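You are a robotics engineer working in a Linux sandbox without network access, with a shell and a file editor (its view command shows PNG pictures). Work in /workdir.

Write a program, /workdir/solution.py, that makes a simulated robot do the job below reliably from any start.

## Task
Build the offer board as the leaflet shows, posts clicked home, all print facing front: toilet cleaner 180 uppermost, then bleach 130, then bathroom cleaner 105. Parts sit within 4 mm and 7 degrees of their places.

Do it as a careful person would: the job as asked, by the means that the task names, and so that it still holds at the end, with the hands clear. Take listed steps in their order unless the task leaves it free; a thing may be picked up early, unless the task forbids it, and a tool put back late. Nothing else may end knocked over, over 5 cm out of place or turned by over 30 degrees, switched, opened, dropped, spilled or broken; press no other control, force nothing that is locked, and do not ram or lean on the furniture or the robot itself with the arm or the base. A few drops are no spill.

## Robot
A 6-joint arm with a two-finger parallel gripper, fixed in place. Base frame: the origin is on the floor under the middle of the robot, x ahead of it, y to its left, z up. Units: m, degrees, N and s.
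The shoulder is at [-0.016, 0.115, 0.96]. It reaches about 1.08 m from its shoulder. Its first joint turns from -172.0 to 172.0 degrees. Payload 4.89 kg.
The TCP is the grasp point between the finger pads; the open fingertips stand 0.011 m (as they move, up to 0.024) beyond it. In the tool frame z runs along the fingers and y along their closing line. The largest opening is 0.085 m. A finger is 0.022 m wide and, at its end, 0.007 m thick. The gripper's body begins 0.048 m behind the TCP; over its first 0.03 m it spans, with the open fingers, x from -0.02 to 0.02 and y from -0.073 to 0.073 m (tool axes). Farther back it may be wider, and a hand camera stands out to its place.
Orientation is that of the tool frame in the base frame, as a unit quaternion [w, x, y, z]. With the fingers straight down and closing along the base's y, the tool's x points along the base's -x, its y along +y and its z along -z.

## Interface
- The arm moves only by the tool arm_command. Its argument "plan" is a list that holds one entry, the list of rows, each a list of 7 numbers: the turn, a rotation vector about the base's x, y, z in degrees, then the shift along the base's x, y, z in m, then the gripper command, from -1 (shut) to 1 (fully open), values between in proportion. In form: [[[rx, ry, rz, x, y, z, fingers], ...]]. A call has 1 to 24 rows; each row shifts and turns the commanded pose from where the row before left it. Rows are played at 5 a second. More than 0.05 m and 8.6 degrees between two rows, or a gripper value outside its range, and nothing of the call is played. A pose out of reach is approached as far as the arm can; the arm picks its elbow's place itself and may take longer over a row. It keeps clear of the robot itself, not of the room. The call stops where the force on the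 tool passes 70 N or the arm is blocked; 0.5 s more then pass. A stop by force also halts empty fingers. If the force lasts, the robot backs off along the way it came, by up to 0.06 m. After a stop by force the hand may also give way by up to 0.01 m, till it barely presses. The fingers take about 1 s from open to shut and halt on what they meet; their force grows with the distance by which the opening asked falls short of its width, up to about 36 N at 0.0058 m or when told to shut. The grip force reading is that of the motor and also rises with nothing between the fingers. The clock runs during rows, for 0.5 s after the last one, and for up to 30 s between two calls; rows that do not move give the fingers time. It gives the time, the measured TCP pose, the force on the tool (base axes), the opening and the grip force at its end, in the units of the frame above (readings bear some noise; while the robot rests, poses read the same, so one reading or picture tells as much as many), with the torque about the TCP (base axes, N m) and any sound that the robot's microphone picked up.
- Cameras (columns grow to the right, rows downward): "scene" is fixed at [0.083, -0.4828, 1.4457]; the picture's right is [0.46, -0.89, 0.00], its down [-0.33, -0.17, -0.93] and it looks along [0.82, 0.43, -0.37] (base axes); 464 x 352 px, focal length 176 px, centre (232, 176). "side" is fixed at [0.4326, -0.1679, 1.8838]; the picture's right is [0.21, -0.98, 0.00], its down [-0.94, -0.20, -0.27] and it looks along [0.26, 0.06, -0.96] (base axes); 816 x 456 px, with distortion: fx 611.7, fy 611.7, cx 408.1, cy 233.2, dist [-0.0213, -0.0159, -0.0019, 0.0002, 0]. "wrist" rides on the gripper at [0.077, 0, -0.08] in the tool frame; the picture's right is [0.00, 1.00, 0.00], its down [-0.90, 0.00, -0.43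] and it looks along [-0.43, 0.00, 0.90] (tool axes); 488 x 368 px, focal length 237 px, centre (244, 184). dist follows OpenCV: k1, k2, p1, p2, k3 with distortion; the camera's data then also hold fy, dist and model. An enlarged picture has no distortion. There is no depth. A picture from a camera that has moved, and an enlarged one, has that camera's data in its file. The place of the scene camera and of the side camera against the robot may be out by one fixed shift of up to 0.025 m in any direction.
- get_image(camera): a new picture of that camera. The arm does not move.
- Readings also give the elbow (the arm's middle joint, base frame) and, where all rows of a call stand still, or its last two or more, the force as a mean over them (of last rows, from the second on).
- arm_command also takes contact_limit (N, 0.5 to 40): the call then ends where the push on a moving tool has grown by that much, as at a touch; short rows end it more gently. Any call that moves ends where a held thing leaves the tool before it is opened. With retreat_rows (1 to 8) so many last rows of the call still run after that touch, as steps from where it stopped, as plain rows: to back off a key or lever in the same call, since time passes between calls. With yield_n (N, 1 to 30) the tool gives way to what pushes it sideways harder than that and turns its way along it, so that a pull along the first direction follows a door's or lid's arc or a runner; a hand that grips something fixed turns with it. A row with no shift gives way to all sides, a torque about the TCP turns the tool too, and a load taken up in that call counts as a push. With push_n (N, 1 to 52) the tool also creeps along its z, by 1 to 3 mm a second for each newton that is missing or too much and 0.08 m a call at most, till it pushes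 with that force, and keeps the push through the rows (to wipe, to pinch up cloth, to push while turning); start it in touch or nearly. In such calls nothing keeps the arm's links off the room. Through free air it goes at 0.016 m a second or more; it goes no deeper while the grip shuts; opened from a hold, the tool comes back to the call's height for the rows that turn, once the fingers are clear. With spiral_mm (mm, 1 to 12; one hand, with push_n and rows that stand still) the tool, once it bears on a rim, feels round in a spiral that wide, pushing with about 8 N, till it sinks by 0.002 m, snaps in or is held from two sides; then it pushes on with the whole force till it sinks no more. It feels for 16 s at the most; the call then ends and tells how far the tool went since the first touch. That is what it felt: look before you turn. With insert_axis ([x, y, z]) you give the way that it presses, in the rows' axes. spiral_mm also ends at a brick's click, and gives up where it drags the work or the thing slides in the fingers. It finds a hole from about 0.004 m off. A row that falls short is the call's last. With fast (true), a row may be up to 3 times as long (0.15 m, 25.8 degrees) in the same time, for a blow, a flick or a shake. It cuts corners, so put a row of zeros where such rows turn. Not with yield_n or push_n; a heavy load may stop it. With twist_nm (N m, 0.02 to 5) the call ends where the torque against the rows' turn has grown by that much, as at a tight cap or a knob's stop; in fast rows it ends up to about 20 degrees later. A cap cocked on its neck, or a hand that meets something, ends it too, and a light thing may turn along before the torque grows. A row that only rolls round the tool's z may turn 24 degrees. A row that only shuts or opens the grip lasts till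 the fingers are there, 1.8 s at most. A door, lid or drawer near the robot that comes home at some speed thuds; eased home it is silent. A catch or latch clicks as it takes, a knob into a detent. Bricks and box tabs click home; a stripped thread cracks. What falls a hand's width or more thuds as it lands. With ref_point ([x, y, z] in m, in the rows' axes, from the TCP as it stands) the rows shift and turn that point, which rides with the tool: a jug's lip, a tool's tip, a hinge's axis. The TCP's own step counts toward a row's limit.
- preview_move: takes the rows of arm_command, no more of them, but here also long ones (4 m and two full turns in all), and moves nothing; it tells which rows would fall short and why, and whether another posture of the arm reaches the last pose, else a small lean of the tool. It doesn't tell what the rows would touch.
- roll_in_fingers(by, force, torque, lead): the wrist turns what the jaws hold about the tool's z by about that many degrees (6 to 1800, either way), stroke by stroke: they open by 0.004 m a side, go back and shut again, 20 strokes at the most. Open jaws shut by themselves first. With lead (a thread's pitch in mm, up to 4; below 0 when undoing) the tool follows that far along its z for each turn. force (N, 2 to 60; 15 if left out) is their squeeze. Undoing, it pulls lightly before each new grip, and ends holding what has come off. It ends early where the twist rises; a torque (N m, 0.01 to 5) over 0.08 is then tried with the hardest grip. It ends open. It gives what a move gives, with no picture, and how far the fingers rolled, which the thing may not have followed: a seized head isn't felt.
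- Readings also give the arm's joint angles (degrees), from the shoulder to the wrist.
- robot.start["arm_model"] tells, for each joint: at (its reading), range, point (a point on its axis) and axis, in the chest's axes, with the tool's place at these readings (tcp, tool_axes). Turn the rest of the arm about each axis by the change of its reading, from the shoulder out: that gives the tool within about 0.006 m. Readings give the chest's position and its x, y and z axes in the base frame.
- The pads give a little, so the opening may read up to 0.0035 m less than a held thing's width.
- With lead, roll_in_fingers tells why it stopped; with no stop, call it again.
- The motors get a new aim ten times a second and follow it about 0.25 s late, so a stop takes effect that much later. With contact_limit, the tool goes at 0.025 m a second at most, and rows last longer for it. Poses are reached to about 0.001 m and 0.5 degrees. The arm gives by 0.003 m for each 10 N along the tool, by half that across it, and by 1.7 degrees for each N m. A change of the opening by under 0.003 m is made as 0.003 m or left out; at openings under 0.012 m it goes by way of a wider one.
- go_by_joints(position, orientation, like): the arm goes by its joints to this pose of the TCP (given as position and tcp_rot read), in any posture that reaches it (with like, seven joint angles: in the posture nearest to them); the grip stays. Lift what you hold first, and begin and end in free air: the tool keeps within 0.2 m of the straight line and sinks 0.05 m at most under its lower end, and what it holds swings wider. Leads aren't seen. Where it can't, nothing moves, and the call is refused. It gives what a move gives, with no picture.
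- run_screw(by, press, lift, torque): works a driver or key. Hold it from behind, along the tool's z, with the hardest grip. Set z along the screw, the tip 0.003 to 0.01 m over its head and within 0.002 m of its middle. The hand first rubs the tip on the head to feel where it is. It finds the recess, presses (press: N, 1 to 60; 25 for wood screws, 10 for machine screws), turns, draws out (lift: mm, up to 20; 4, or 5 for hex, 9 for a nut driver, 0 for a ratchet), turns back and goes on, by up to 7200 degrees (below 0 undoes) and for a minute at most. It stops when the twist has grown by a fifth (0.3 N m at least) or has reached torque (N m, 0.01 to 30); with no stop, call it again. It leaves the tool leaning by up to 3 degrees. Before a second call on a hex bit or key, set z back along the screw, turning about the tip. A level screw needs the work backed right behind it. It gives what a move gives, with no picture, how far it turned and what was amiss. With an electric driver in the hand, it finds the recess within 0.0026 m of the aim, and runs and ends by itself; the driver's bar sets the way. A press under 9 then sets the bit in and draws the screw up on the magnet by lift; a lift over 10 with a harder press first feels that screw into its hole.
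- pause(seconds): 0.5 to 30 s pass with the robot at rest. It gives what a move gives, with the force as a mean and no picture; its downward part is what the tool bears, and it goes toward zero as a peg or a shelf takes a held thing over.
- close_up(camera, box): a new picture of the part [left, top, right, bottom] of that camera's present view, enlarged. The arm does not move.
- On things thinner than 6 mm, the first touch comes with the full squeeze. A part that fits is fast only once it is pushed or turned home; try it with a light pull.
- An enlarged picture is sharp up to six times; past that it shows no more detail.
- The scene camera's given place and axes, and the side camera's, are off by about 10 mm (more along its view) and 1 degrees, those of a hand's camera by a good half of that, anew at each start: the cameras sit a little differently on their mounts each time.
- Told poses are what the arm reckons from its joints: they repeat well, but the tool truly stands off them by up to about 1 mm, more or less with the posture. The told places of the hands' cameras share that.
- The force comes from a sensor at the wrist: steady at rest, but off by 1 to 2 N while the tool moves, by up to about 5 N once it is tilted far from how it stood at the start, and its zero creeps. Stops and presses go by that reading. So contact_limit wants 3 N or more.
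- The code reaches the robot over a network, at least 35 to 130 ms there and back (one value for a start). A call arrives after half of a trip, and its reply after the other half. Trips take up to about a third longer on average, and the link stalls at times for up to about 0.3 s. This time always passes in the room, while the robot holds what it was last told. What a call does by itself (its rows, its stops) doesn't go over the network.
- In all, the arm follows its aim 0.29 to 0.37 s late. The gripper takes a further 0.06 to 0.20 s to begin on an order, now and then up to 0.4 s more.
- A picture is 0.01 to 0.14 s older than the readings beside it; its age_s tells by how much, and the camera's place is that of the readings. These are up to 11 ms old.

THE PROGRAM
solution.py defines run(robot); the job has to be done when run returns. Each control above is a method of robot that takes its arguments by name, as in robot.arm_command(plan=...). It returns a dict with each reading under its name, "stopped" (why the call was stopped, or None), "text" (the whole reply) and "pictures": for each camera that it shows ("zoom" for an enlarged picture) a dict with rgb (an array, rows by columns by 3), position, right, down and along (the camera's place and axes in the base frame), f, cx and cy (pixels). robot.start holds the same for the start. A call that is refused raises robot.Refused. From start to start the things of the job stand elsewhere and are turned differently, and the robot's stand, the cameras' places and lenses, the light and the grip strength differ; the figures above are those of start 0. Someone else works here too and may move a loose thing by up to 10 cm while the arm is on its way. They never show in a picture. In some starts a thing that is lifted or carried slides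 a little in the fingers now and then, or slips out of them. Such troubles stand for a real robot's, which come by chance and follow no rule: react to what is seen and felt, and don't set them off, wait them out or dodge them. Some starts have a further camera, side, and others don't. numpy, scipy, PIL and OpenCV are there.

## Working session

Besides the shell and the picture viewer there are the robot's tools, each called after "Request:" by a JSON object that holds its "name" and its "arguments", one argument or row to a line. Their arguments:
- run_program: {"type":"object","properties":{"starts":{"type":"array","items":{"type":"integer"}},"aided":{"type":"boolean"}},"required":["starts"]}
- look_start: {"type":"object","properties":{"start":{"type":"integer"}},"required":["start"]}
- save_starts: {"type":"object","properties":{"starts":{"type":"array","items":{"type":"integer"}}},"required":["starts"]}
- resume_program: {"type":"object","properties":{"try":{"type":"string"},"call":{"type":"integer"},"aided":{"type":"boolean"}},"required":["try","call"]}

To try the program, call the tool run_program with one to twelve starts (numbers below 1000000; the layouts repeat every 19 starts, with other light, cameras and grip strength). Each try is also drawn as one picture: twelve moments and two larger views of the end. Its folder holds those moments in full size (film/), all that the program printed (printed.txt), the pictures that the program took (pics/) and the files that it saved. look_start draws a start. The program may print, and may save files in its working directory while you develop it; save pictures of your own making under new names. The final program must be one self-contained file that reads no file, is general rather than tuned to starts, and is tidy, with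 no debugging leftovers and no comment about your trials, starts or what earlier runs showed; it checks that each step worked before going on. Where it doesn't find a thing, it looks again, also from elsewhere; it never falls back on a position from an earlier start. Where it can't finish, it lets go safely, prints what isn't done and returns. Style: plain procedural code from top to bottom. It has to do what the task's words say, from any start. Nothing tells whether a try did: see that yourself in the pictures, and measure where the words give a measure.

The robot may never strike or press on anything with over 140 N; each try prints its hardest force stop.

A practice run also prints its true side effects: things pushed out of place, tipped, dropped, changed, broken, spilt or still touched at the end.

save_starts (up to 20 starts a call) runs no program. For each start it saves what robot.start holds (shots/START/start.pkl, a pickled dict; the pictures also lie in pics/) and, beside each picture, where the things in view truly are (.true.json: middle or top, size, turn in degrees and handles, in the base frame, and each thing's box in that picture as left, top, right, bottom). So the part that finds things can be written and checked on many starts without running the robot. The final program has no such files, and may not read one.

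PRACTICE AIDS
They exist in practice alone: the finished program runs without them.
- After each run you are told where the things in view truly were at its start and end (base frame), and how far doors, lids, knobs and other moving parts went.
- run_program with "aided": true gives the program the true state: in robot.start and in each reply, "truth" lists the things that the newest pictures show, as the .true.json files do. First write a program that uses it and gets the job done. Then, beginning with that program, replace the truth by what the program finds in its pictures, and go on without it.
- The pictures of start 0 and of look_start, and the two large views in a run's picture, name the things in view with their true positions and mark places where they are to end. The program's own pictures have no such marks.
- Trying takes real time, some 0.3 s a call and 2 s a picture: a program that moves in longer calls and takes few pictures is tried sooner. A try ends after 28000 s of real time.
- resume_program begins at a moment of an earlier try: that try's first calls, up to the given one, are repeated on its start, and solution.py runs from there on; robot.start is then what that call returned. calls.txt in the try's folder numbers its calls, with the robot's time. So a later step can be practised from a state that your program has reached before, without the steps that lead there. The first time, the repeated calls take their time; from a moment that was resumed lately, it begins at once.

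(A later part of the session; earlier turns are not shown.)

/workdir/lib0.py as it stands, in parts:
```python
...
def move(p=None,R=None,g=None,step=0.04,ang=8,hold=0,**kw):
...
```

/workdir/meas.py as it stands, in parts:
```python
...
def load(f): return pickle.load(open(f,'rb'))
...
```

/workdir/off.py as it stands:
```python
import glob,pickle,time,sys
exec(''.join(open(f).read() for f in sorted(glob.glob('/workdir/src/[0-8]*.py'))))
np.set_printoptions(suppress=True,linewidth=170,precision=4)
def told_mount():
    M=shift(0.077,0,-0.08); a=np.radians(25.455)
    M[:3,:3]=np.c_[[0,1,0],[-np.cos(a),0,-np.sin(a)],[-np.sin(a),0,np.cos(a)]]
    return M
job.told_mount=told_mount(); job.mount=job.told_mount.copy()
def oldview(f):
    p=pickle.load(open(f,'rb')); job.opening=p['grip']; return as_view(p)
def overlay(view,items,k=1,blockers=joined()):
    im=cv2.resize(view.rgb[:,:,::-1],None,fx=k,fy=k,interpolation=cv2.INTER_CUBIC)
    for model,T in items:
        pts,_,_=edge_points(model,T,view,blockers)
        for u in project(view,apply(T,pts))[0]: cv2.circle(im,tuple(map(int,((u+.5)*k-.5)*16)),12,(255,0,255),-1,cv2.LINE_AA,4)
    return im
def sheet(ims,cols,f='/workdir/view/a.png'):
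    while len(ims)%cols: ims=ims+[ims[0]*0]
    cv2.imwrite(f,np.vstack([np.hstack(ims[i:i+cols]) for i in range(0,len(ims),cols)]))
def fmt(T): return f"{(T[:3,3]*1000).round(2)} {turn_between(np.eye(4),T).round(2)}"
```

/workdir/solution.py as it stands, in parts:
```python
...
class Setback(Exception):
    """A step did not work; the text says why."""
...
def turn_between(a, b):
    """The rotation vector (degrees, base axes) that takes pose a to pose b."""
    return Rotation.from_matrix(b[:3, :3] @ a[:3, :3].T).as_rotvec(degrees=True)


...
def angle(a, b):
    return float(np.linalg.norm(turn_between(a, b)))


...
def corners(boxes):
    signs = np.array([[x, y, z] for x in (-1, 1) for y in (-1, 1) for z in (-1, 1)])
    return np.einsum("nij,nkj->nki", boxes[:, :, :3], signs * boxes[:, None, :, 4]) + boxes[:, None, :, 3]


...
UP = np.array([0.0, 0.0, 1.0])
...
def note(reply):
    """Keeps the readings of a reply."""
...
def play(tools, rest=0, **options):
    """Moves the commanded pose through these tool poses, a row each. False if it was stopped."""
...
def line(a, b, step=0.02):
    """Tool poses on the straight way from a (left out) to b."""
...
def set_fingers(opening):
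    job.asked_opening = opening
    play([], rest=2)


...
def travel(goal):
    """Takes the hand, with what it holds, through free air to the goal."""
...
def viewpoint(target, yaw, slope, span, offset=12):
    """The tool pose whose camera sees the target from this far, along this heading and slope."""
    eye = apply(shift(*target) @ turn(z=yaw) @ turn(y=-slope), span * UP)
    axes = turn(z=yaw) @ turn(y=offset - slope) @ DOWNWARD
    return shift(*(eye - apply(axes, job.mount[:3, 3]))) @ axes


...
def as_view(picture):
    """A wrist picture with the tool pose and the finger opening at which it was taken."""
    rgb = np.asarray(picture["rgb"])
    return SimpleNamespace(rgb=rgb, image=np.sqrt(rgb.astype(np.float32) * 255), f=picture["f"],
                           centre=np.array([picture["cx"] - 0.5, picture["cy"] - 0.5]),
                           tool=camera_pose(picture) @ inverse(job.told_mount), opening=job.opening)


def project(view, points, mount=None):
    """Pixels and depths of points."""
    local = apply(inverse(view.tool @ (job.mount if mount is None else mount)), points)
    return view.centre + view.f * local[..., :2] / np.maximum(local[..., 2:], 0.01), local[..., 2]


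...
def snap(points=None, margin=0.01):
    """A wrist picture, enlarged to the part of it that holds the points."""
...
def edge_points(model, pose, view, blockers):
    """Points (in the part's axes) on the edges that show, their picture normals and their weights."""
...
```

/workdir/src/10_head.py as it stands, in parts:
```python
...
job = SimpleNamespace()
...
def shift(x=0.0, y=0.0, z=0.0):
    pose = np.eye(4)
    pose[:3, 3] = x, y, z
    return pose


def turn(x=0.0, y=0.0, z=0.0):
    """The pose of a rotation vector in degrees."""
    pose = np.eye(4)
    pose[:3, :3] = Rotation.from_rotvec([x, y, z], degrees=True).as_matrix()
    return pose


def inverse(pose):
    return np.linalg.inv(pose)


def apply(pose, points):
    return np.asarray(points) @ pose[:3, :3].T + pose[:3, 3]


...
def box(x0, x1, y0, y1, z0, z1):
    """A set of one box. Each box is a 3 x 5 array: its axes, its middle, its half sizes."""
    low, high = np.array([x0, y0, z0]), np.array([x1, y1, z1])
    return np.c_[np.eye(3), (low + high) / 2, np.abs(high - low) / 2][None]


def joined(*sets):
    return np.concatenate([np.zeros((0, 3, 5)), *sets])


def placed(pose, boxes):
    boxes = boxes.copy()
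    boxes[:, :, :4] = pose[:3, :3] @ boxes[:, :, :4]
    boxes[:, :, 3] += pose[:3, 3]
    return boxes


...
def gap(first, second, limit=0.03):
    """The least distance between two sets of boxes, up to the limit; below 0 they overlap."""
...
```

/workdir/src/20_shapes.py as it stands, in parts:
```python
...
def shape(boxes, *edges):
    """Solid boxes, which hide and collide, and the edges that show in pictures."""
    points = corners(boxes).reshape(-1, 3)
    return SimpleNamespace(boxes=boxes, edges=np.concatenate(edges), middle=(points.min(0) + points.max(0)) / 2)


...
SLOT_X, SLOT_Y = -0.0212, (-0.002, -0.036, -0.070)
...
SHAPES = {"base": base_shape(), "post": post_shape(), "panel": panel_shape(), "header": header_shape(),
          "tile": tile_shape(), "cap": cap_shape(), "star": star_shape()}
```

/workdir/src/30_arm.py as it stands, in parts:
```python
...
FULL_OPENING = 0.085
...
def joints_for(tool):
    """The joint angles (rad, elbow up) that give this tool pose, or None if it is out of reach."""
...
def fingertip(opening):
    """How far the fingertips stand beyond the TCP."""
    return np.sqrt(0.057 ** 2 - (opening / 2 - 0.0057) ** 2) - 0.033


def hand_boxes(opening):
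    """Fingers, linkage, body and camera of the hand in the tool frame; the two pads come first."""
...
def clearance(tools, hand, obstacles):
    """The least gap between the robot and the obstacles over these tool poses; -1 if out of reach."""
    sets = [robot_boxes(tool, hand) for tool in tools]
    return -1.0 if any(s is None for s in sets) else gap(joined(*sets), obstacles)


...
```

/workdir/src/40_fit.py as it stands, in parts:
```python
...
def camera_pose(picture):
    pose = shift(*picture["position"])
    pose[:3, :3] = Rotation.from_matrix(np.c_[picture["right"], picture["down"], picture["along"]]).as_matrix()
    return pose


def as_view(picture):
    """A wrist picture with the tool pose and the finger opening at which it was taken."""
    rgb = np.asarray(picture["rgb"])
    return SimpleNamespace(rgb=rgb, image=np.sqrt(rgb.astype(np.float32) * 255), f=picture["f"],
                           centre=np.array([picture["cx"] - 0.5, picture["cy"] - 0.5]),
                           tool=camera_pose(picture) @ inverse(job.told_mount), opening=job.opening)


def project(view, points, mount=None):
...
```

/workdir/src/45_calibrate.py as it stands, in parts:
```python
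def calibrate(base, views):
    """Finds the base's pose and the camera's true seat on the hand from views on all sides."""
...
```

```bash
cd /workdir; python3 - <<'E'
s=open('src/40_fit.py').read()
s=s.replace('''    rgb = np.asarray(picture["rgb"])
    return SimpleNamespace(rgb=rgb, image=np.sqrt(rgb.astype(np.float32) * 255), f=picture["f"],
                           centre=np.array([picture["cx"] - 0.5, picture["cy"] - 0.5]),
                           tool=camera_pose(picture) @ inverse(job.told_mount), opening=job.opening)
''','''    rgb = np.asarray(picture["rgb"])
    tool = camera_pose(picture) @ inverse(job.told_mount)
    tool[:3, 3] = job.tool[:3, 3]
    return SimpleNamespace(rgb=rgb, image=np.sqrt(rgb.astype(np.float32) * 255), f=picture["f"], tool=tool,
                           centre=np.array([picture["cx"] - 0.5, picture["cy"] - 0.5]), opening=job.opening)
''')
open('src/40_fit.py','w').write(s)
s=open('off.py').read()
s=s.replace("job.opening=p['grip']; return","job.opening=p['grip']; job.tool=camera_pose(p)@inverse(job.told_mount); return")
open('off.py','w').write(s)
E
cat > src/25_world.py <<'E'
# ---------------------------------------------------------------- what stands where

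# The table, the tray and its holders, and the room behind the tray, all in the base's axes.
FIXTURES = joined(box(-0.237, 0.6, -0.7, 0.7, -0.1, -0.029), box(-0.2, 0.118, -0.405, 0.405, -0.029, -0.02),
                  box(-0.184, -0.048, -0.384, -0.16, -0.02, -0.011), box(-0.161, -0.137, -0.025, 0.025, -0.02, -0.012),
                  box(0.066, 0.096, 0.17, 0.4, -0.02, -0.01), box(0.036, 0.086, -0.345, -0.2, -0.02, 0.01),
                  box(0.16, 0.4, -0.6, 0.6, -0.029, 0.07))


def new_part(name, kind, pose=None, **more):
    part = SimpleNamespace(name=name, kind=kind, shape=SHAPES[kind], pose=pose, home=False, **more)
    job.parts.append(part)
    return part


def part_boxes(*but):
    """The boxes of all parts that have been found, but for these and the one in the hand."""
    return joined(*[placed(part.pose, part.shape.boxes) for part in job.parts
                    if part.pose is not None and not any(part is other for other in (job.held, *but))])


def obstacles(*but):
    return joined(job.fixtures, part_boxes(*but))


E
cat > src/60_grip.py <<'E'
# ---------------------------------------------------------------- choosing a grip

X, Y, Z = np.eye(3)

# Where the pads can pinch each kind of part: the point, the closing line, the width and a cost.
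GRIP_SITES = {
    "post": [((0, 0, z), side * axis, width, cost + extra) for z, cost in ((0.19, 0), (0.15, 0.1), (0.11, 0.2))
             for axis, width, extra in ((Y, 0.024, 0), (X, 0.016, 0.2)) for side in (1, -1)],
    "panel": [((0, side * y, 0.032), side * -X, 0.004, cost + extra) for y, cost in ((0.018, 0), (0.03, 0.3))
              for side, extra in ((1, 0), (-1, 0.5))]
    + [((-0.016, y, 0.005), side * Z, 0.01, 2 + y * 10) for y in (0.0, 0.03, 0.05) for side in (1, -1)],
    "tile": [((0, 0, 0.032), side * X, 0.004, 0) for side in (1, -1)]
    + [((0, 0, 0.03), side * Y, 0.026, 1) for side in (1, -1)],
    "header": [((0, 0, 0.048), side * axis, width, cost) for axis, width, cost in ((Y, 0.032, 0), (X, 0.014, 1))
               for side in (1, -1)],
    "cap": [((0, 0, 0.011), side * axis, width, cost) for axis, width, cost in
            ((Y, 0.032, 0), (X, 0.024, 0.1), (Z, 0.016, 1)) for side in (1, -1)],
    "star": [((0, 0, 0.054), side * X, 0.004, 0) for side in (1, -1)]
    + [((0, 0, 0.044), side * Y, 0.06, 1) for side in (1, -1)],
}
LEANS = sorted({*range(-30, 31, 5), *range(-180, 180, 15)})
STANDOFF = 0.06


def all_grips(part):
    """The ways to hold a part, cheapest first. Each has the tool's pose in the part's axes."""
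    grips = []
    for point, closing, width, cost in GRIP_SITES[part.kind]:
        straight = X if closing[2] else -Z
        frame = shift(*point)
        frame[:3, :3] = np.c_[np.cross(closing, straight), closing, straight]
        for lean in LEANS:
            tool = frame @ turn(y=lean) @ shift(z=0.007 - fingertip(width))
            if gap(placed(tool, hand_boxes(width + 0.004)), part.shape.boxes) < 0.0015:
                continue
            foot = apply(inverse(tool @ job.mount), np.zeros(3))
            unseen = not -0.7 < foot[1] / max(foot[2], 0.01) < 0.3
            grips.append(SimpleNamespace(tool=tool, width=width, cost=cost + abs(lean) / 60 + 0.5 * unseen))
    return sorted(grips, key=lambda grip: grip.cost)


def crowding(tools, opening, things):
    """A cost for how near the robot comes to things at these tool poses; infinite if it can't go."""
    hand = hand_boxes(opening)
    fingers = joined(*[placed(tool, hand[:4]) for tool in tools])
    if gap(fingers, things) < 0.0005:
        return np.inf
    body = clearance(tools, hand[4:], things)
    if body < 0.003:
        return np.inf
    beside = gap(placed(shift(z=0.005), fingers), things)
    return 100 * max(0.012 - body, 0) + 200 * max(0.004 - beside, 0)


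def lift_height(part):
    return 0.05 if part.kind == "post" else 0.035


def picking_cost(part, pose, grip, things):
    """The cost of taking the part from this pose with the grip, and the best opening for it."""
    tool = pose @ grip.tool
    if joints_for(shift(z=lift_height(part)) @ tool) is None:
        return np.inf, 0.0
    way = [tool @ shift(z=-back) for back in (0.0, 0.02, 0.04, STANDOFF)]
    options = []
    for play_room, cost in ((0.012, 0), (0.008, 0.1), (0.005, 0.4), (0.003, 1)):
        opening = min(grip.width + 2 * play_room, FULL_OPENING)
        if gap(placed(grip.tool, hand_boxes(opening)), part.shape.boxes) > 0.002:
            options.append((cost + crowding(way, opening, things), opening))
            if options[-1][0] < 0.2:
                break
    return min(options, default=(np.inf, 0.0))


def release_opening(grip):
    return grip.width + 0.005


def placing_cost(goal, rise, grip, things):
    """The cost of lowering a part to the goal from so high above it, and of leaving it there."""
    tool = goal @ grip.tool
    way = [shift(z=z) @ tool for z in np.linspace(0, rise, 2 + int(rise / 0.04))] + [tool @ shift(z=-0.04)]
    facing_robot = 0.3 * max(tool[0, 0], 0)
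    return facing_robot + crowding(way, release_opening(grip), things)


def best_move(part, pose, goals, rise):
    """The cheapest way to take the part from the pose to one of the goals, or None."""
    things, best = obstacles(part), None
    for grip in all_grips(part):
        if best and grip.cost >= best.cost:
            break
        picking, opening = picking_cost(part, pose, grip, things)
        for goal in goals if picking < np.inf else []:
            cost = grip.cost + picking + placing_cost(goal, rise, grip, things)
            if cost < (best.cost if best else np.inf):
                best = SimpleNamespace(grip=grip, opening=opening, goal=goal, cost=cost)
    return best


E
cat > /tmp/s.py <<'E'
exec(open('/workdir/off.py').read())
for bx,by in ((0.762,-0.102),(0.812,-0.152),(0.612,0.048),(0.812,0.048),(0.612,-0.152)):
    B=shift(bx,by,0.769); job.fixtures=placed(B,FIXTURES); job.parts=[]; job.held=None
    base=new_part('base','base',B); todo=[]
    def add(n,k,pose,goal,rise): todo.append((new_part(n,k,B@pose),B@goal,rise))
    add('post0','post',shift(0.06,-0.225,-0.018),shift(0,0.111,-0.018),0.035)
    add('post1','post',shift(0.06,-0.32,-0.018),shift(0,-0.111,-0.018),0.035)
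    gx=(-0.165,-0.117,-0.069); gy=(-0.185,-0.243,-0.301,-0.359); grid=[(x,y) for x in gx for y in gy]
    for i,(n,x,ts) in enumerate((('orange',-0.077,(0,4,3)),('blue',0.001,(5,7,9)),('teal',-0.155,(11,2,10)))):
        add(n,'panel',shift(x,0.285,-0.02),shift(z=0.05*i),0.215-0.05*i)
        for j,t in enumerate(ts): add(f'tile{j}','tile',shift(*grid[t],-0.018),shift(SLOT_X,SLOT_Y[j],0.05*i+0.002),0.025)
    add('header','header',shift(0.08,0.285,-0.018),shift(z=0.15),0.065)
    add('cap','cap',shift(0.088,0.131,-0.02)@turn(z=49),shift(0,0.111,0.19),0.025)
    add('cap','cap',shift(-0.029,-0.263,-0.02)@turn(z=20),shift(0,-0.111,0.19),0.025)
    add('star','star',shift(-0.15,0,-0.018),shift(z=0.191),0.03)
    print('B',bx,by)
    for p,g,r in todo:
        t=time.time(); m=best_move(p,p.pose,[g]+([g@turn(z=180)] if p.kind in('post','cap') else []),r)
        print(' ',p.name,m and (round(m.cost,2),m.opening,(m.goal@m.grip.tool)[:3,0].round(2),(m.goal@m.grip.tool)[:3,2].round(2),m.grip.tool[:3,3].round(3)),round(time.time()-t,2))
        p.pose=g
E
python3 /tmp/s.py | sed 's/array//g; s/np.float64//g'
```

```text
B 0.762 -0.102
  post0 (0.0, 0.048, ([-1.,  0.,  0.]), ([ 0.,  0., -1.]), ([0.   , 0.   , 0.207])) 0.13
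  post1 (0.08, 0.048, ([-1.  ,  0.  , -0.09]), ([ 0.09,  0.  , -1.  ]), ([-0.001,  0.   ,  0.207])) 0.13
  orange ((0.0), 0.028, ([ 0., -1.,  0.]), ([ 0.,  0., -1.]), ([0.   , 0.018, 0.049])) 0.13
  tile0 ((0.92), 0.028, ([0.  , 0.98, 0.17]), ([ 0.  ,  0.17, -0.98]), ([ 0.   , -0.003,  0.049])) 0.13
  tile1 ((0.5), 0.028, ([0., 1., 0.]), ([ 0.,  0., -1.]), ([0.   , 0.   , 0.049])) 0.14
  tile2 ((1.08), 0.028, ([ 0.  ,  0.98, -0.17]), ([ 0.  , -0.17, -0.98]), ([0.   , 0.003, 0.049])) 0.14
  blue ((0.0), 0.028, ([ 0., -1.,  0.]), ([ 0.,  0., -1.]), ([0.   , 0.018, 0.049])) 0.11
  tile0 ((0.92), 0.028, ([0.  , 0.98, 0.17]), ([ 0.  ,  0.17, -0.98]), ([ 0.   , -0.003,  0.049])) 0.13
  tile1 ((0.5), 0.028, ([0., 1., 0.]), ([ 0.,  0., -1.]), ([0.   , 0.   , 0.049])) 0.11
  tile2 ((1.08), 0.028, ([ 0.  ,  0.98, -0.17]), ([ 0.  , -0.17, -0.98]), ([0.   , 0.003, 0.049])) 0.16
  teal ((0.0), 0.028, ([ 0., -1.,  0.]), ([ 0.,  0., -1.]), ([0.   , 0.018, 0.049])) 0.12
  tile0 ((0.5), 0.028, ([0., 1., 0.]), ([ 0.,  0., -1.]), ([0.   , 0.   , 0.049])) 0.11
  tile1 ((0.5), 0.028, ([0., 1., 0.]), ([ 0.,  0., -1.]), ([0.   , 0.   , 0.049])) 0.11
  tile2 ((0.65), 0.028, ([ 0.  ,  1.  , -0.09]), ([ 0.  , -0.09, -1.  ]), ([0.   , 0.001, 0.049])) 0.11
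  header ((1.0), 0.038, ([0., 1., 0.]), ([ 0.,  0., -1.]), ([0.   , 0.   , 0.065])) 0.04
  cap None 0.39
  cap (0.33, 0.056, ([-0.94,  0.  ,  0.34]), ([-0.34,  0.  , -0.94]), ([0.005, 0.   , 0.026])) 0.13
  star ((0.0), 0.028, ([0., 1., 0.]), ([ 0.,  0., -1.]), ([0.   , 0.   , 0.071])) 0.05
B 0.812 -0.152
  post0 (0.17, 0.048, ([-0.98,  0.  , -0.17]), ([ 0.17,  0.  , -0.98]), ([-0.003,  0.   ,  0.206])) 0.13
  post1 (0.33, 0.048, ([-0.94,  0.  , -0.34]), ([ 0.34,  0.  , -0.94]), ([-0.006,  0.   ,  0.206])) 0.13
  orange ((0.0), 0.028, ([ 0., -1.,  0.]), ([ 0.,  0., -1.]), ([0.   , 0.018, 0.049])) 0.12
  tile0 ((0.92), 0.028, ([0.  , 0.98, 0.17]), ([ 0.  ,  0.17, -0.98]), ([ 0.   , -0.003,  0.049])) 0.13
  tile1 ((0.5), 0.028, ([0., 1., 0.]), ([ 0.,  0., -1.]), ([0.   , 0.   , 0.049])) 0.11
  tile2 ((1.08), 0.028, ([ 0.  ,  0.98, -0.17]), ([ 0.  , -0.17, -0.98]), ([0.   , 0.003, 0.049])) 0.14
  blue ((0.0), 0.028, ([ 0., -1.,  0.]), ([ 0.,  0., -1.]), ([0.   , 0.018, 0.049])) 0.11
  tile0 ((0.92), 0.028, ([0.  , 0.98, 0.17]), ([ 0.  ,  0.17, -0.98]), ([ 0.   , -0.003,  0.049])) 0.12
  tile1 ((0.5), 0.028, ([0., 1., 0.]), ([ 0.,  0., -1.]), ([0.   , 0.   , 0.049])) 0.11
  tile2 ((1.08), 0.028, ([ 0.  ,  0.98, -0.17]), ([ 0.  , -0.17, -0.98]), ([0.   , 0.003, 0.049])) 0.17
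  teal ((0.0), 0.028, ([ 0., -1.,  0.]), ([ 0.,  0., -1.]), ([0.   , 0.018, 0.049])) 0.12
  tile0 ((0.5), 0.028, ([0., 1., 0.]), ([ 0.,  0., -1.]), ([0.   , 0.   , 0.049])) 0.11
  tile1 ((0.5), 0.028, ([0., 1., 0.]), ([ 0.,  0., -1.]), ([0.   , 0.   , 0.049])) 0.11
  tile2 ((0.65), 0.028, ([ 0.  ,  1.  , -0.09]), ([ 0.  , -0.09, -1.  ]), ([0.   , 0.001, 0.049])) 0.11
  header ((1.0), 0.038, ([0., 1., 0.]), ([ 0.,  0., -1.]), ([0.   , 0.   , 0.065])) 0.05
  cap None 0.38
  cap (0.33, 0.056, ([-0.94,  0.  , -0.34]), ([ 0.34, -0.  , -0.94]), ([0.005, 0.   , 0.026])) 0.14
  star ((0.0), 0.028, ([0., 1., 0.]), ([ 0.,  0., -1.]), ([0.   , 0.   , 0.071])) 0.05
B 0.612 0.048
  post0 (0.0, 0.048, ([-1.,  0.,  0.]), ([ 0.,  0., -1.]), ([0.   , 0.   , 0.207])) 0.19
  post1 (0.0, 0.048, ([-1.,  0.,  0.]), ([ 0.,  0., -1.]), ([0.   , 0.   , 0.207])) 0.14
  orange ((0.0), 0.028, ([ 0., -1.,  0.]), ([ 0.,  0., -1.]), ([0.   , 0.018, 0.049])) 0.11
  tile0 ((0.92), 0.028, ([0.  , 0.98, 0.17]), ([ 0.  ,  0.17, -0.98]), ([ 0.   , -0.003,  0.049])) 0.13
  tile1 ((0.5), 0.028, ([0., 1., 0.]), ([ 0.,  0., -1.]), ([0.   , 0.   , 0.049])) 0.11
  tile2 ((1.08), 0.028, ([ 0.  ,  0.98, -0.17]), ([ 0.  , -0.17, -0.98]), ([0.   , 0.003, 0.049])) 0.14
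  blue ((0.0), 0.028, ([ 0., -1.,  0.]), ([ 0.,  0., -1.]), ([0.   , 0.018, 0.049])) 0.12
  tile0 ((0.92), 0.028, ([0.  , 0.98, 0.17]), ([ 0.  ,  0.17, -0.98]), ([ 0.   , -0.003,  0.049])) 0.14
  tile1 ((0.5), 0.028, ([0., 1., 0.]), ([ 0.,  0., -1.]), ([0.   , 0.   , 0.049])) 0.12
  tile2 ((1.08), 0.028, ([ 0.  ,  0.98, -0.17]), ([ 0.  , -0.17, -0.98]), ([0.   , 0.003, 0.049])) 0.16
  teal ((0.0), 0.028, ([ 0., -1.,  0.]), ([ 0.,  0., -1.]), ([0.   , 0.018, 0.049])) 0.11
  tile0 ((0.5), 0.028, ([0., 1., 0.]), ([ 0.,  0., -1.]), ([0.   , 0.   , 0.049])) 0.11
  tile1 ((0.5), 0.028, ([0., 1., 0.]), ([ 0.,  0., -1.]), ([0.   , 0.   , 0.049])) 0.12
  tile2 ((0.65), 0.028, ([ 0.  ,  1.  , -0.09]), ([ 0.  , -0.09, -1.  ]), ([0.   , 0.001, 0.049])) 0.1
  header ((1.0), 0.038, ([0., 1., 0.]), ([ 0.,  0., -1.]), ([0.   , 0.   , 0.065])) 0.04
  cap None 0.41
  cap (0.33, 0.056, ([-0.94,  0.  ,  0.34]), ([-0.34,  0.  , -0.94]), ([0.005, 0.   , 0.026])) 0.15
  star ((0.0), 0.028, ([0., 1., 0.]), ([ 0.,  0., -1.]), ([0.   , 0.   , 0.071])) 0.05
B 0.812 0.048
  post0 (0.0, 0.048, ([-1.,  0.,  0.]), ([ 0.,  0., -1.]), ([0.   , 0.   , 0.207])) 0.13
  post1 (0.0, 0.048, ([-1.,  0.,  0.]), ([ 0.,  0., -1.]), ([0.   , 0.   , 0.207])) 0.13
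  orange ((0.0), 0.028, ([ 0., -1.,  0.]), ([ 0.,  0., -1.]), ([0.   , 0.018, 0.049])) 0.11
  tile0 ((0.92), 0.028, ([0.  , 0.98, 0.17]), ([ 0.  ,  0.17, -0.98]), ([ 0.   , -0.003,  0.049])) 0.13
  tile1 ((0.5), 0.028, ([0., 1., 0.]), ([ 0.,  0., -1.]), ([0.   , 0.   , 0.049])) 0.12
  tile2 ((1.08), 0.028, ([ 0.  ,  0.98, -0.17]), ([ 0.  , -0.17, -0.98]), ([0.   , 0.003, 0.049])) 0.14
  blue ((0.0), 0.028, ([ 0., -1.,  0.]), ([ 0.,  0., -1.]), ([0.   , 0.018, 0.049])) 0.11
  tile0 ((0.92), 0.028, ([0.  , 0.98, 0.17]), ([ 0.  ,  0.17, -0.98]), ([ 0.   , -0.003,  0.049])) 0.12
  tile1 ((0.5), 0.028, ([0., 1., 0.]), ([ 0.,  0., -1.]), ([0.   , 0.   , 0.049])) 0.11
  tile2 ((1.08), 0.028, ([ 0.  ,  0.98, -0.17]), ([ 0.  , -0.17, -0.98]), ([0.   , 0.003, 0.049])) 0.17
  teal ((0.0), 0.028, ([ 0., -1.,  0.]), ([ 0.,  0., -1.]), ([0.   , 0.018, 0.049])) 0.11
  tile0 ((0.5), 0.028, ([0., 1., 0.]), ([ 0.,  0., -1.]), ([0.   , 0.   , 0.049])) 0.11
  tile1 ((0.5), 0.028, ([0., 1., 0.]), ([ 0.,  0., -1.]), ([0.   , 0.   , 0.049])) 0.11
  tile2 ((0.65), 0.028, ([ 0.  ,  1.  , -0.09]), ([ 0.  , -0.09, -1.  ]), ([0.   , 0.001, 0.049])) 0.11
  header ((1.0), 0.038, ([0., 1., 0.]), ([ 0.,  0., -1.]), ([0.   , 0.   , 0.065])) 0.04
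  cap None 0.35
  cap (0.33, 0.056, ([-0.94,  0.  , -0.34]), ([ 0.34, -0.  , -0.94]), ([0.005, 0.   , 0.026])) 0.14
  star ((0.0), 0.028, ([0., 1., 0.]), ([ 0.,  0., -1.]), ([0.   , 0.   , 0.071])) 0.05
B 0.612 -0.152
  post0 (0.0, 0.048, ([-1.,  0.,  0.]), ([ 0.,  0., -1.]), ([0.   , 0.   , 0.207])) 0.14
  post1 (0.0, 0.048, ([-1.,  0.,  0.]), ([ 0.,  0., -1.]), ([0.   , 0.   , 0.207])) 0.14
  orange ((0.0), 0.028, ([ 0., -1.,  0.]), ([ 0.,  0., -1.]), ([0.   , 0.018, 0.049])) 0.12
  tile0 ((0.92), 0.028, ([0.  , 0.98, 0.17]), ([ 0.  ,  0.17, -0.98]), ([ 0.   , -0.003,  0.049])) 0.13
  tile1 ((0.5), 0.028, ([0., 1., 0.]), ([ 0.,  0., -1.]), ([0.   , 0.   , 0.049])) 0.11
  tile2 ((1.08), 0.028, ([ 0.  ,  0.98, -0.17]), ([ 0.  , -0.17, -0.98]), ([0.   , 0.003, 0.049])) 0.14
  blue ((0.0), 0.028, ([ 0., -1.,  0.]), ([ 0.,  0., -1.]), ([0.   , 0.018, 0.049])) 0.12
  tile0 ((0.92), 0.028, ([0.  , 0.98, 0.17]), ([ 0.  ,  0.17, -0.98]), ([ 0.   , -0.003,  0.049])) 0.12
  tile1 ((0.5), 0.028, ([0., 1., 0.]), ([ 0.,  0., -1.]), ([0.   , 0.   , 0.049])) 0.11
  tile2 ((1.08), 0.028, ([ 0.  ,  0.98, -0.17]), ([ 0.  , -0.17, -0.98]), ([0.   , 0.003, 0.049])) 0.16
  teal ((0.0), 0.028, ([ 0., -1.,  0.]), ([ 0.,  0., -1.]), ([0.   , 0.018, 0.049])) 0.11
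  tile0 ((0.5), 0.028, ([0., 1., 0.]), ([ 0.,  0., -1.]), ([0.   , 0.   , 0.049])) 0.11
  tile1 ((0.5), 0.028, ([0., 1., 0.]), ([ 0.,  0., -1.]), ([0.   , 0.   , 0.049])) 0.11
  tile2 ((0.65), 0.028, ([ 0.  ,  1.  , -0.09]), ([ 0.  , -0.09, -1.  ]), ([0.   , 0.001, 0.049])) 0.11
  header ((1.0), 0.038, ([0., 1., 0.]), ([ 0.,  0., -1.]), ([0.   , 0.   , 0.065])) 0.05
  cap None 0.44
  cap (0.43, 0.056, ([-0.94,  0.  ,  0.34]), ([-0.34,  0.  , -0.94]), ([0.005, 0.   , 0.026])) 0.21
  star ((0.0), 0.028, ([0., 1., 0.]), ([ 0.,  0., -1.]), ([0.   , 0.   , 0.071])) 0.05
```

```bash
cd /workdir; sed -i 's/(0, 0, 0.048), side \* axis/(0, 0, 0.0495), side * axis/' src/60_grip.py
cat > src/70_handle.py <<'E'
# ---------------------------------------------------------------- taking and fitting one part

def points_of(part, pose=None):
    return corners(placed(part.pose if pose is None else pose, part.shape.boxes)).reshape(-1, 3)


def settle(target, point, within=0.0004):
    """Lowers the tool onto the target pose, from a little above, till a point it carries is right."""
    aim = target
    for _ in range(4):
        above = shift(z=0.008) @ aim
        if not play(line(job.aim, above, 0.012) + line(above, aim, 0.004), rest=2):
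            raise Setback("the hand was stopped")
        local = apply(inverse(target), point)
        miss = point - apply(job.tool, local)
        trace("settle", miss * 1000, turn_between(job.tool, target))
        if np.linalg.norm(miss[:2]) < within and angle(job.tool, target) < 0.6:
            return
        aim = target @ inverse(job.tool) @ aim


def pick(part, move):
    grip = move.grip
    set_fingers(move.opening)
    travel(part.pose @ grip.tool @ shift(z=-STANDOFF))
    view = snap(points_of(part), 0.02)
    fit = fit_shape(part.shape, part.pose, [view], (3, 3, 0.5, 0.3, 0.3, 2), part_boxes(part))
    trace("before grip", fit.support, inverse(part.pose) @ fit.pose)
    part.pose = fit.pose
    tool = part.pose @ grip.tool
    near = tool @ shift(z=-0.025)
    play(line(job.aim, near, 0.012), rest=1)
    aim = tool @ inverse(job.tool) @ job.aim @ inverse(near) @ tool if False else tool
    if not play(line(job.aim, aim, 0.005), rest=1, contact_limit=8):
        raise Setback("the fingers met something")
    trace("at grip", inverse(tool) @ job.tool)
    set_fingers(0.0)
    play([], rest=2)
    trace("gripped", job.opening, job.reply["gripper_force"], job.force)
    job.held = part
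    job.in_hand = inverse(grip.tool)
    for z in (0.004, 0.004, lift_height(part) - 0.008):
        play(line(job.aim, shift(z=z) @ job.aim, 0.006), rest=2)
        trace("lift", job.opening, job.force)


def measure_in_hand(view):
    part = job.held
    pivot = view.tool @ shift(z=fingertip(job.opening) - 0.007)
    fit = fit_shape(part.shape, view.tool @ job.in_hand, [view], (2, 0.7, 2, 0.7, 2, 0.7), part_boxes(), pivot)
    trace("in hand", fit.support, inverse(view.tool @ job.in_hand) @ fit.pose)
    job.in_hand = inverse(view.tool) @ fit.pose


def insert(part, move, entry, force):
    goal = move.goal
    travel(shift(z=entry + 0.015) @ goal @ inverse(job.in_hand))
    near = np.r_[points_of(part, job.tool @ job.in_hand), [apply(goal, entry * UP)]]
    measure_in_hand(snap(near, 0.015))
    start = shift(z=entry + 0.003) @ goal
    settle(start @ inverse(job.in_hand), start[:3, 3])
    snap(near, 0.015)
    free = job.force
    for limit in (5, force):
        down = (job.tool @ job.in_hand)[2, 3] - goal[2, 3] + 0.012
        play(line(job.aim, shift(z=-down) @ job.aim, 0.004), rest=0, contact_limit=limit)
        trace("down", inverse(goal) @ job.tool @ job.in_hand, job.force - free, job.reply["text"])
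    snap(near, 0.015)
    part.pose = job.tool @ job.in_hand
    set_fingers(release_opening(move.grip))
    play([], rest=2)
    trace("released", job.opening, job.force - free, inverse(goal) @ job.tool @ job.in_hand)
    job.held = None
    play(line(job.aim, job.aim @ shift(z=-0.04), 0.008), rest=2)
    view = snap(points_of(part), 0.015)
    fit = fit_shape(part.shape, part.pose, [view], (1, 1, 2, 0.5, 0.5, 0.5), part_boxes(part))
    trace("left", fit.support, inverse(goal) @ fit.pose)


E
cat > dev.py <<'E'


# ---- development hooks
import pickle as _pk, time as _tm
np.set_printoptions(suppress=True, linewidth=200, precision=2)
def fmt(T): return f"{(T[:3,3]*1000).round(1)}{turn_between(np.eye(4),T).round(1)}"
def trace(*a):
    out=[]
    for x in a:
        if isinstance(x,np.ndarray): out.append(fmt(x) if x.shape==(4,4) else str(x.round(1)))
        elif isinstance(x,float): out.append(f"{x:.3g}")
        else: out.append(str(x))
    print(f"[{job.calls}]",*out,flush=True)
class _Count:
    def __init__(s,r): s.r=r; s.start=r.start; s.Refused=r.Refused
    def __getattr__(s,n):
        def f(**k):
            job.calls+=1
            return getattr(s.r,n)(**k)
        return f
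_fit=fit_shape; _nfit=[0]
def fit_shape(model,pose,views,doubt,blockers=joined(),pivot=None):
    r=_fit(model,pose,views,doubt,blockers,pivot)
    if getattr(job,'dump',False):
        v=views[-1]; im=cv2.resize(v.rgb[:,:,::-1],None,fx=1.5,fy=1.5,interpolation=cv2.INTER_CUBIC)
        pts=edge_points(model,r.pose,v,blockers)[0]
        for u in project(v,apply(r.pose,pts))[0]: cv2.circle(im,tuple(map(int,((u+.5)*1.5-.5)*16)),14,(255,0,255),-1,cv2.LINE_AA,4)
        _nfit[0]+=1; cv2.putText(im,f'{job.calls} {r.support:.2f}',(5,20),0,0.6,(0,255,0),2)
        cv2.imwrite(f'fit{job.calls:03d}_{_nfit[0]:03d}.jpg',im)
    return r
E
cat > /tmp/main0.py <<'E'
def run(robot):
    job.calls=0; job.robot=_Count(robot); note(robot.start); job.aim=job.tool; job.asked_opening=FULL_OPENING; job.held=None
    pic=robot.start['pictures']['wrist']
    job.told_mount=inverse(job.tool)@camera_pose(pic); job.mount=job.told_mount.copy(); job.lens=as_view(pic)
    job.parts=[]; job.fixtures=box(0.3,1.2,-0.8,0.8,0,0.98)
    B=shift(0.762,-0.102,0.769); views=[]
    job.fixtures=joined(placed(B,FIXTURES),placed(B,box(0.04,0.08,-0.34,-0.2,0,0.2)),placed(B,box(-0.2,0.1,-0.4,0.4,0,0.06)))
    for y,aim,yaw,slope,span in [(0,0,0,40,.37),(0,0,-85,15,.37),(0.24,0,0,10,.42),(-0.24,0,0,10,.42),(0,0,85,15,.37),(0.111,0.111,85,12,0.22),(0.111,.111,-85,12,0.22),(-0.111,-.111,-85,12,0.22),(-0.111,-.111,0,20,0.22)]:
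        T=viewpoint(apply(B,[0,y,0]),yaw,slope,span)
        try: travel(T)
        except Setback as e: print('skip',y,yaw,e); continue
        views.append(snap(corners(placed(B,SHAPES['base'].boxes)) if span>0.3 else apply(B,[[0,aim,0]]),0.015 if span>0.3 else 0.06))
    B,s,r=calibrate(B,views); trace('base',B,inverse(job.told_mount)@job.mount,s,r)
    job.fixtures=placed(B,FIXTURES); job.dump=True
    base=new_part('base','base',B); todo=[]
    def add(n,k,pose,goal,entry,force): todo.append((new_part(n,k,B@pose),B@goal,entry,force))
    add('post0','post',shift(0.06,-0.225,-0.018),shift(0,0.111,-0.018),0.018,40)
    add('post1','post',shift(0.06,-0.32,-0.018),shift(0,-0.111,-0.018),0.018,40)
    gx=(-0.165,-0.117,-0.069); gy=(-0.185,-0.243,-0.301,-0.359); grid=[(x,y) for x in gx for y in gy]
    for i,(n,P,ts) in enumerate((('orange',shift(-0.077,0.285,-0.02),(0,4,3)),('blue',shift(0.001,0.285,-0.02),(5,7,9)),('teal',shift(-0.166,0.339,-0.02)@turn(z=-16)@shift(0.013),(11,2,10)))):
        add(n,'panel',P,shift(z=0.05*i),0.198-0.05*i,10)
        for j,t in enumerate(ts): add(f'tile{j}','tile',shift(*grid[t],-0.018),shift(SLOT_X,SLOT_Y[j],0.05*i+0.002),0.008,10)
    add('header','header',shift(0.08,0.285,-0.018),shift(z=0.15),0.048,10)
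    add('cap','cap',shift(-0.029,-0.263,-0.02)@turn(z=CAPYAW),shift(0,-0.111,0.19),0.008,20)
    add('star','star',shift(-0.15,0,-0.018),shift(z=0.191),0.012,10)
    for p,g,e,f in todo[:N]:
        trace('=====',p.name)
        m=best_move(p,p.pose,[g]+([g@turn(z=180)] if p.kind in('post','cap') else []),e+0.015)
        pick(p,m); insert(p,m,e,f)
N=4
E
python3 -c "
import json
print([(t['name'],t['centre'],t['yaw']) for t in json.load(open('shots/0/pics/000_side.true.json'))['things'] if 'cap' in t['name']])"
echo "CAPYAW=0" >> /tmp/main0.py; cat src/*.py dev.py /tmp/main0.py > solution.py
```

```text
[('post cap', [0.85, 0.029, 0.757], -41.0), ('post cap', [0.733, -0.365, 0.757], -144.0)]
```

Request:
{"name": "run_program", "arguments": {
  "starts": [0]
}}

```text
start 0: the program crashed; ended at 71 s after 31 calls; force stops 0; side effects: none; picture: runs/009_start0/film.png
truly, at the start (base frame, m): orange offer panel middle [0.672, 0.183, 0.774], turned -90.0 degrees; figure one tile middle [0.645, -0.345, 0.771], turned -90.0 degrees; figure zero tile middle [0.693, -0.403, 0.771], turned -90.0 degrees; figure five tile middle [0.597, -0.461, 0.771], turned -90.0 degrees; blue offer panel middle [0.75, 0.183, 0.774], turned -90.0 degrees; figure one tile middle [0.597, -0.287, 0.771], turned -90.0 degrees; figure three tile middle [0.645, -0.461, 0.771], turned -90.0 degrees; figure zero tile middle [0.693, -0.345, 0.771], turned -90.0 degrees; teal offer panel middle [0.596, 0.237, 0.774], turned -106.0 degrees; figure one tile middle [0.693, -0.461, 0.771], turned -90.0 degrees; figure eight tile middle [0.597, -0.403, 0.771], turned -90.0 degrees; figure zero tile middle [0.645, -0.287, 0.771], turned -90.0 degrees; yellow header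 panel middle [0.842, 0.183, 0.777], turned -90.0 degrees; post cap middle [0.85, 0.029, 0.757], turned -41.0 degrees; post cap middle [0.733, -0.365, 0.757], turned -144.0 degrees; red star middle [0.612, -0.102, 0.788], turned -90.0 degrees
truly, at the end (base frame, m): orange offer panel middle [0.672, 0.183, 0.774], turned -90.0 degrees; figure one tile middle [0.645, -0.345, 0.771], turned -90.0 degrees; figure zero tile middle [0.693, -0.403, 0.771], turned -90.0 degrees; figure five tile middle [0.597, -0.461, 0.771], turned -90.0 degrees; blue offer panel middle [0.75, 0.183, 0.774], turned -90.0 degrees; figure one tile middle [0.597, -0.287, 0.771], turned -90.0 degrees; figure three tile middle [0.645, -0.461, 0.771], turned -90.0 degrees; figure zero tile middle [0.693, -0.345, 0.771], turned -90.0 degrees; teal offer panel middle [0.596, 0.237, 0.774], turned -106.0 degrees; figure one tile middle [0.693, -0.461, 0.771], turned -90.0 degrees; figure eight tile middle [0.597, -0.403, 0.771], turned -90.0 degrees; figure zero tile middle [0.645, -0.287, 0.771], turned -90.0 degrees; yellow header panel middle [0.842, 0.183, 0.777], turned -90.0 degrees; post cap middle [0.85, 0.029, 0.757], turned -41.0 degrees; post cap middle [0.733, -0.365, 0.757], turned -144.0 degrees; red star middle [0.612, -0.102, 0.788], turned -90.0 degrees
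[20] base [ 761.9 -102.2  770.9][ 0. -0. -0.] [4.3 7.6 0.4][-0.3 -0.4  0.1] 0.671 0.211
[20] ===== post0
[23] before grip 0.672 [ 0.4 -0.3  0.1][-0.   0.1  0.1]
[25] at grip [-1.1 -0.3  0.1][-0. -0.  0.]
[27] gripped 0.0241 35.7 [0.2 0.2 0.5]
[28] lift 0.0241 [-0.1  0.  -1.1]
[29] lift 0.0241 [ 0.4 -0.1 -1. ]
[30] lift 0.0241 [-0.4 -0.1 -1.2]
Traceback (most recent call last):
  File "solution.py", line 821, in run
    pick(p,m); insert(p,m,e,f)
               ~~~~~~^^^^^^^^^
  File "solution.py", line 740, in insert
    travel(shift(z=entry + 0.015) @ goal @ inverse(job.in_hand))
    ~~~~~~^^^^^^^^^^^^^^^^^^^^^^^^^^^^^^^^^^^^^^^^^^^^^^^^^^^^^^
  File "solution.py", line 406, in travel
    raise Setback("the arm was stopped on its way")
<run_path>.Setback: the arm was stopped on its way
```

```bash
cd /workdir; ls runs/009_start0 runs/009_start0/film; tail -5 runs/009_start0/calls.txt; cat runs/009_start0/printed.txt | head -20
```

```text
runs/009_start0:
calls.txt
film
film.png
fit023_001.jpg
pics
printed.txt
solution.py

runs/009_start0/film:
00_0s.png
01_6s.png
02_15s.png
03_24s.png
04_33s.png
05_41s.png
06_47s.png
07_52s.png
08_58s.png
09_64s.png
10_71s.png
11_71s.png
27 62.9 s arm_command
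28 64.3 s arm_command
29 65.6 s arm_command
30 68.2 s arm_command
31 70.5 s arm_command
[20] base [ 761.9 -102.2  770.9][ 0. -0. -0.] [4.3 7.6 0.4][-0.3 -0.4  0.1] 0.671 0.211
[20] ===== post0
[23] before grip 0.672 [ 0.4 -0.3  0.1][-0.   0.1  0.1]
[25] at grip [-1.1 -0.3  0.1][-0. -0.  0.]
[27] gripped 0.0241 35.7 [0.2 0.2 0.5]
[28] lift 0.0241 [-0.1  0.  -1.1]
[29] lift 0.0241 [ 0.4 -0.1 -1. ]
[30] lift 0.0241 [-0.4 -0.1 -1.2]
Traceback (most recent call last):
  File "solution.py", line 821, in run
    pick(p,m); insert(p,m,e,f)
               ~~~~~~^^^^^^^^^
  File "solution.py", line 740, in insert
    travel(shift(z=entry + 0.015) @ goal @ inverse(job.in_hand))
    ~~~~~~^^^^^^^^^^^^^^^^^^^^^^^^^^^^^^^^^^^^^^^^^^^^^^^^^^^^^^
  File "solution.py", line 406, in travel
```

View /workdir/runs/009_start0/film.png

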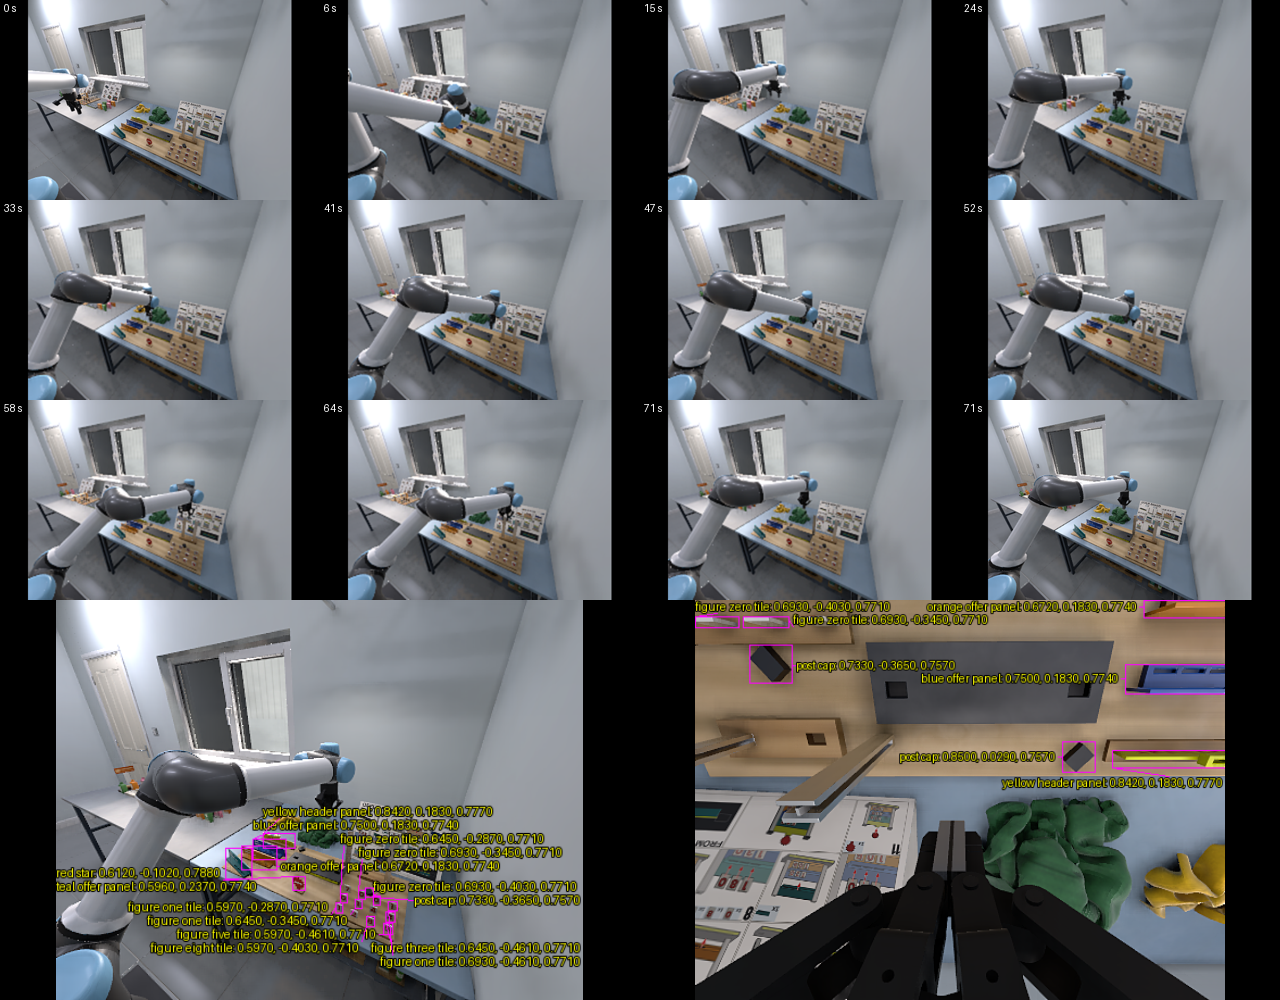

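```bash
cd /workdir; cat > /tmp/m.py <<'E'
def run(robot):
    job.calls=30; job.robot=_Count(robot); note(robot.start); job.aim=job.tool; job.asked_opening=0; job.held=None
    print(robot.start['text'])
    for k in range(10):
        ok=play(line(job.aim,shift(-0.005,0.025,0.003)@job.aim,0.01),rest=2)
        trace(ok,job.opening,job.force,job.reply['gripper_force'],job.reply['stopped'])
        if k%3==0: robot.get_image(camera='wrist')
        if not ok: print(job.reply['text']); break
    r=robot.close_up(camera='wrist',box=[100,50,388,267]); print(r.keys(), r['text'])
E
cat src/*.py dev.py /tmp/m.py > solution.py
```

```text
(no output)
```

Request:
{"name": "resume_program", "arguments": {
  "try": "009_start0",
  "call": 30
}}

```text
start 0: the program ran to its end; ended at 86 s after 15 calls; force stops 0; side effects: offers post0 is still touched; picture: runs/010_start0/film.png
truly, at the start (base frame, m): orange offer panel middle [0.672, 0.183, 0.774], turned -90.0 degrees; figure one tile middle [0.645, -0.345, 0.771], turned -90.0 degrees; figure zero tile middle [0.693, -0.403, 0.771], turned -90.0 degrees; figure five tile middle [0.597, -0.461, 0.771], turned -90.0 degrees; blue offer panel middle [0.75, 0.183, 0.774], turned -90.0 degrees; figure one tile middle [0.597, -0.287, 0.771], turned -90.0 degrees; figure three tile middle [0.645, -0.461, 0.771], turned -90.0 degrees; figure zero tile middle [0.693, -0.345, 0.771], turned -90.0 degrees; teal offer panel middle [0.596, 0.237, 0.774], turned -106.0 degrees; figure one tile middle [0.693, -0.461, 0.771], turned -90.0 degrees; figure eight tile middle [0.597, -0.403, 0.771], turned -90.0 degrees; figure zero tile middle [0.645, -0.287, 0.771], turned -90.0 degrees; yellow header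 panel middle [0.842, 0.183, 0.777], turned -90.0 degrees; post cap middle [0.85, 0.029, 0.757], turned -41.0 degrees; post cap middle [0.733, -0.365, 0.757], turned -144.0 degrees; red star middle [0.612, -0.102, 0.788], turned -90.0 degrees
truly, at the end (base frame, m): orange offer panel middle [0.672, 0.183, 0.774], turned -90.0 degrees; figure one tile middle [0.645, -0.345, 0.771], turned -90.0 degrees; figure zero tile middle [0.693, -0.403, 0.771], turned -90.0 degrees; figure five tile middle [0.597, -0.461, 0.771], turned -90.0 degrees; blue offer panel middle [0.75, 0.183, 0.774], turned -90.0 degrees; figure one tile middle [0.597, -0.287, 0.771], turned -90.0 degrees; figure three tile middle [0.645, -0.461, 0.771], turned -90.0 degrees; figure zero tile middle [0.693, -0.345, 0.771], turned -90.0 degrees; teal offer panel middle [0.596, 0.237, 0.774], turned -106.0 degrees; figure one tile middle [0.693, -0.461, 0.771], turned -90.0 degrees; figure eight tile middle [0.597, -0.403, 0.771], turned -90.0 degrees; figure zero tile middle [0.645, -0.287, 0.771], turned -90.0 degrees; yellow header panel middle [0.842, 0.183, 0.777], turned -90.0 degrees; post cap middle [0.85, 0.029, 0.757], turned -41.0 degrees; post cap middle [0.733, -0.365, 0.757], turned -144.0 degrees; red star middle [0.612, -0.102, 0.788], turned -90.0 degrees
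t: 68.2
position: [0.8235, -0.3277, 1.0097]
tcp_rot: [0.0, 0.001, 1.0, 0.001]
force: [-0.3, 0.0, -1.4]
mean force: [-0.45, -0.11, -1.22]
wrist_torque: [0.02, -0.05, -0.05]
grip_width: 0.0241
gripper_force: 36.4
joint angles: [-32.5, 50.7, 0.0, 36.1, 86.7, 89.9, -32.5]
elbow: [0.341, -0.1709, 1.2291]
joints allow a turn about the tool's z of: [200.0, -140.0]
chest position: [0.0, -0.0, 0.96]
chest axes: [[1.0, 0.0, 0.0], [0.0, 1.0, 0.0], [0.0, 0.0, 1.0]]
[31] True 0.0241 [-0.1 -0.6 -1.1] 36.4 None
[32] True 0.0241 [-0.1 -0.5 -1. ] 35.5 None
[33] True 0.0241 [ 0.2 -0.3 -1. ] 36 None
[34] True 0.0241 [ 0.  -0.7 -0.8] 35.4 None
[35] True 0.0241 [ 0.4 -1.  -0.8] 35.4 None
[36] True 0.0241 [ 0.3 -0.6 -0.6] 35.6 None
[37] True 0.0241 [-0.  -0.6 -1. ] 36.1 None
[38] True 0.0241 [ 0.5 -0.8 -0.9] 35.2 None
[39] True 0.0241 [ 0.1 -0.4 -1.1] 35.8 None
[40] True 0.0241 [-0.2 -0.2 -1. ] 35.9 None
dict_keys(['stopped', 'text', '1.69 times; it has an f, cx and cy of its own', 'pictures']) 1.69 times; it has an f, cx and cy of its own
```

```bash
cd /workdir; cat > /tmp/m.py <<'E'
def run(robot):
    print(robot.start['text'])
    for k in range(2):
        r=robot.get_image(camera='side'); robot.pause(seconds=1)
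E
cat /tmp/m.py > solution.py
```

```text
(no output)
```

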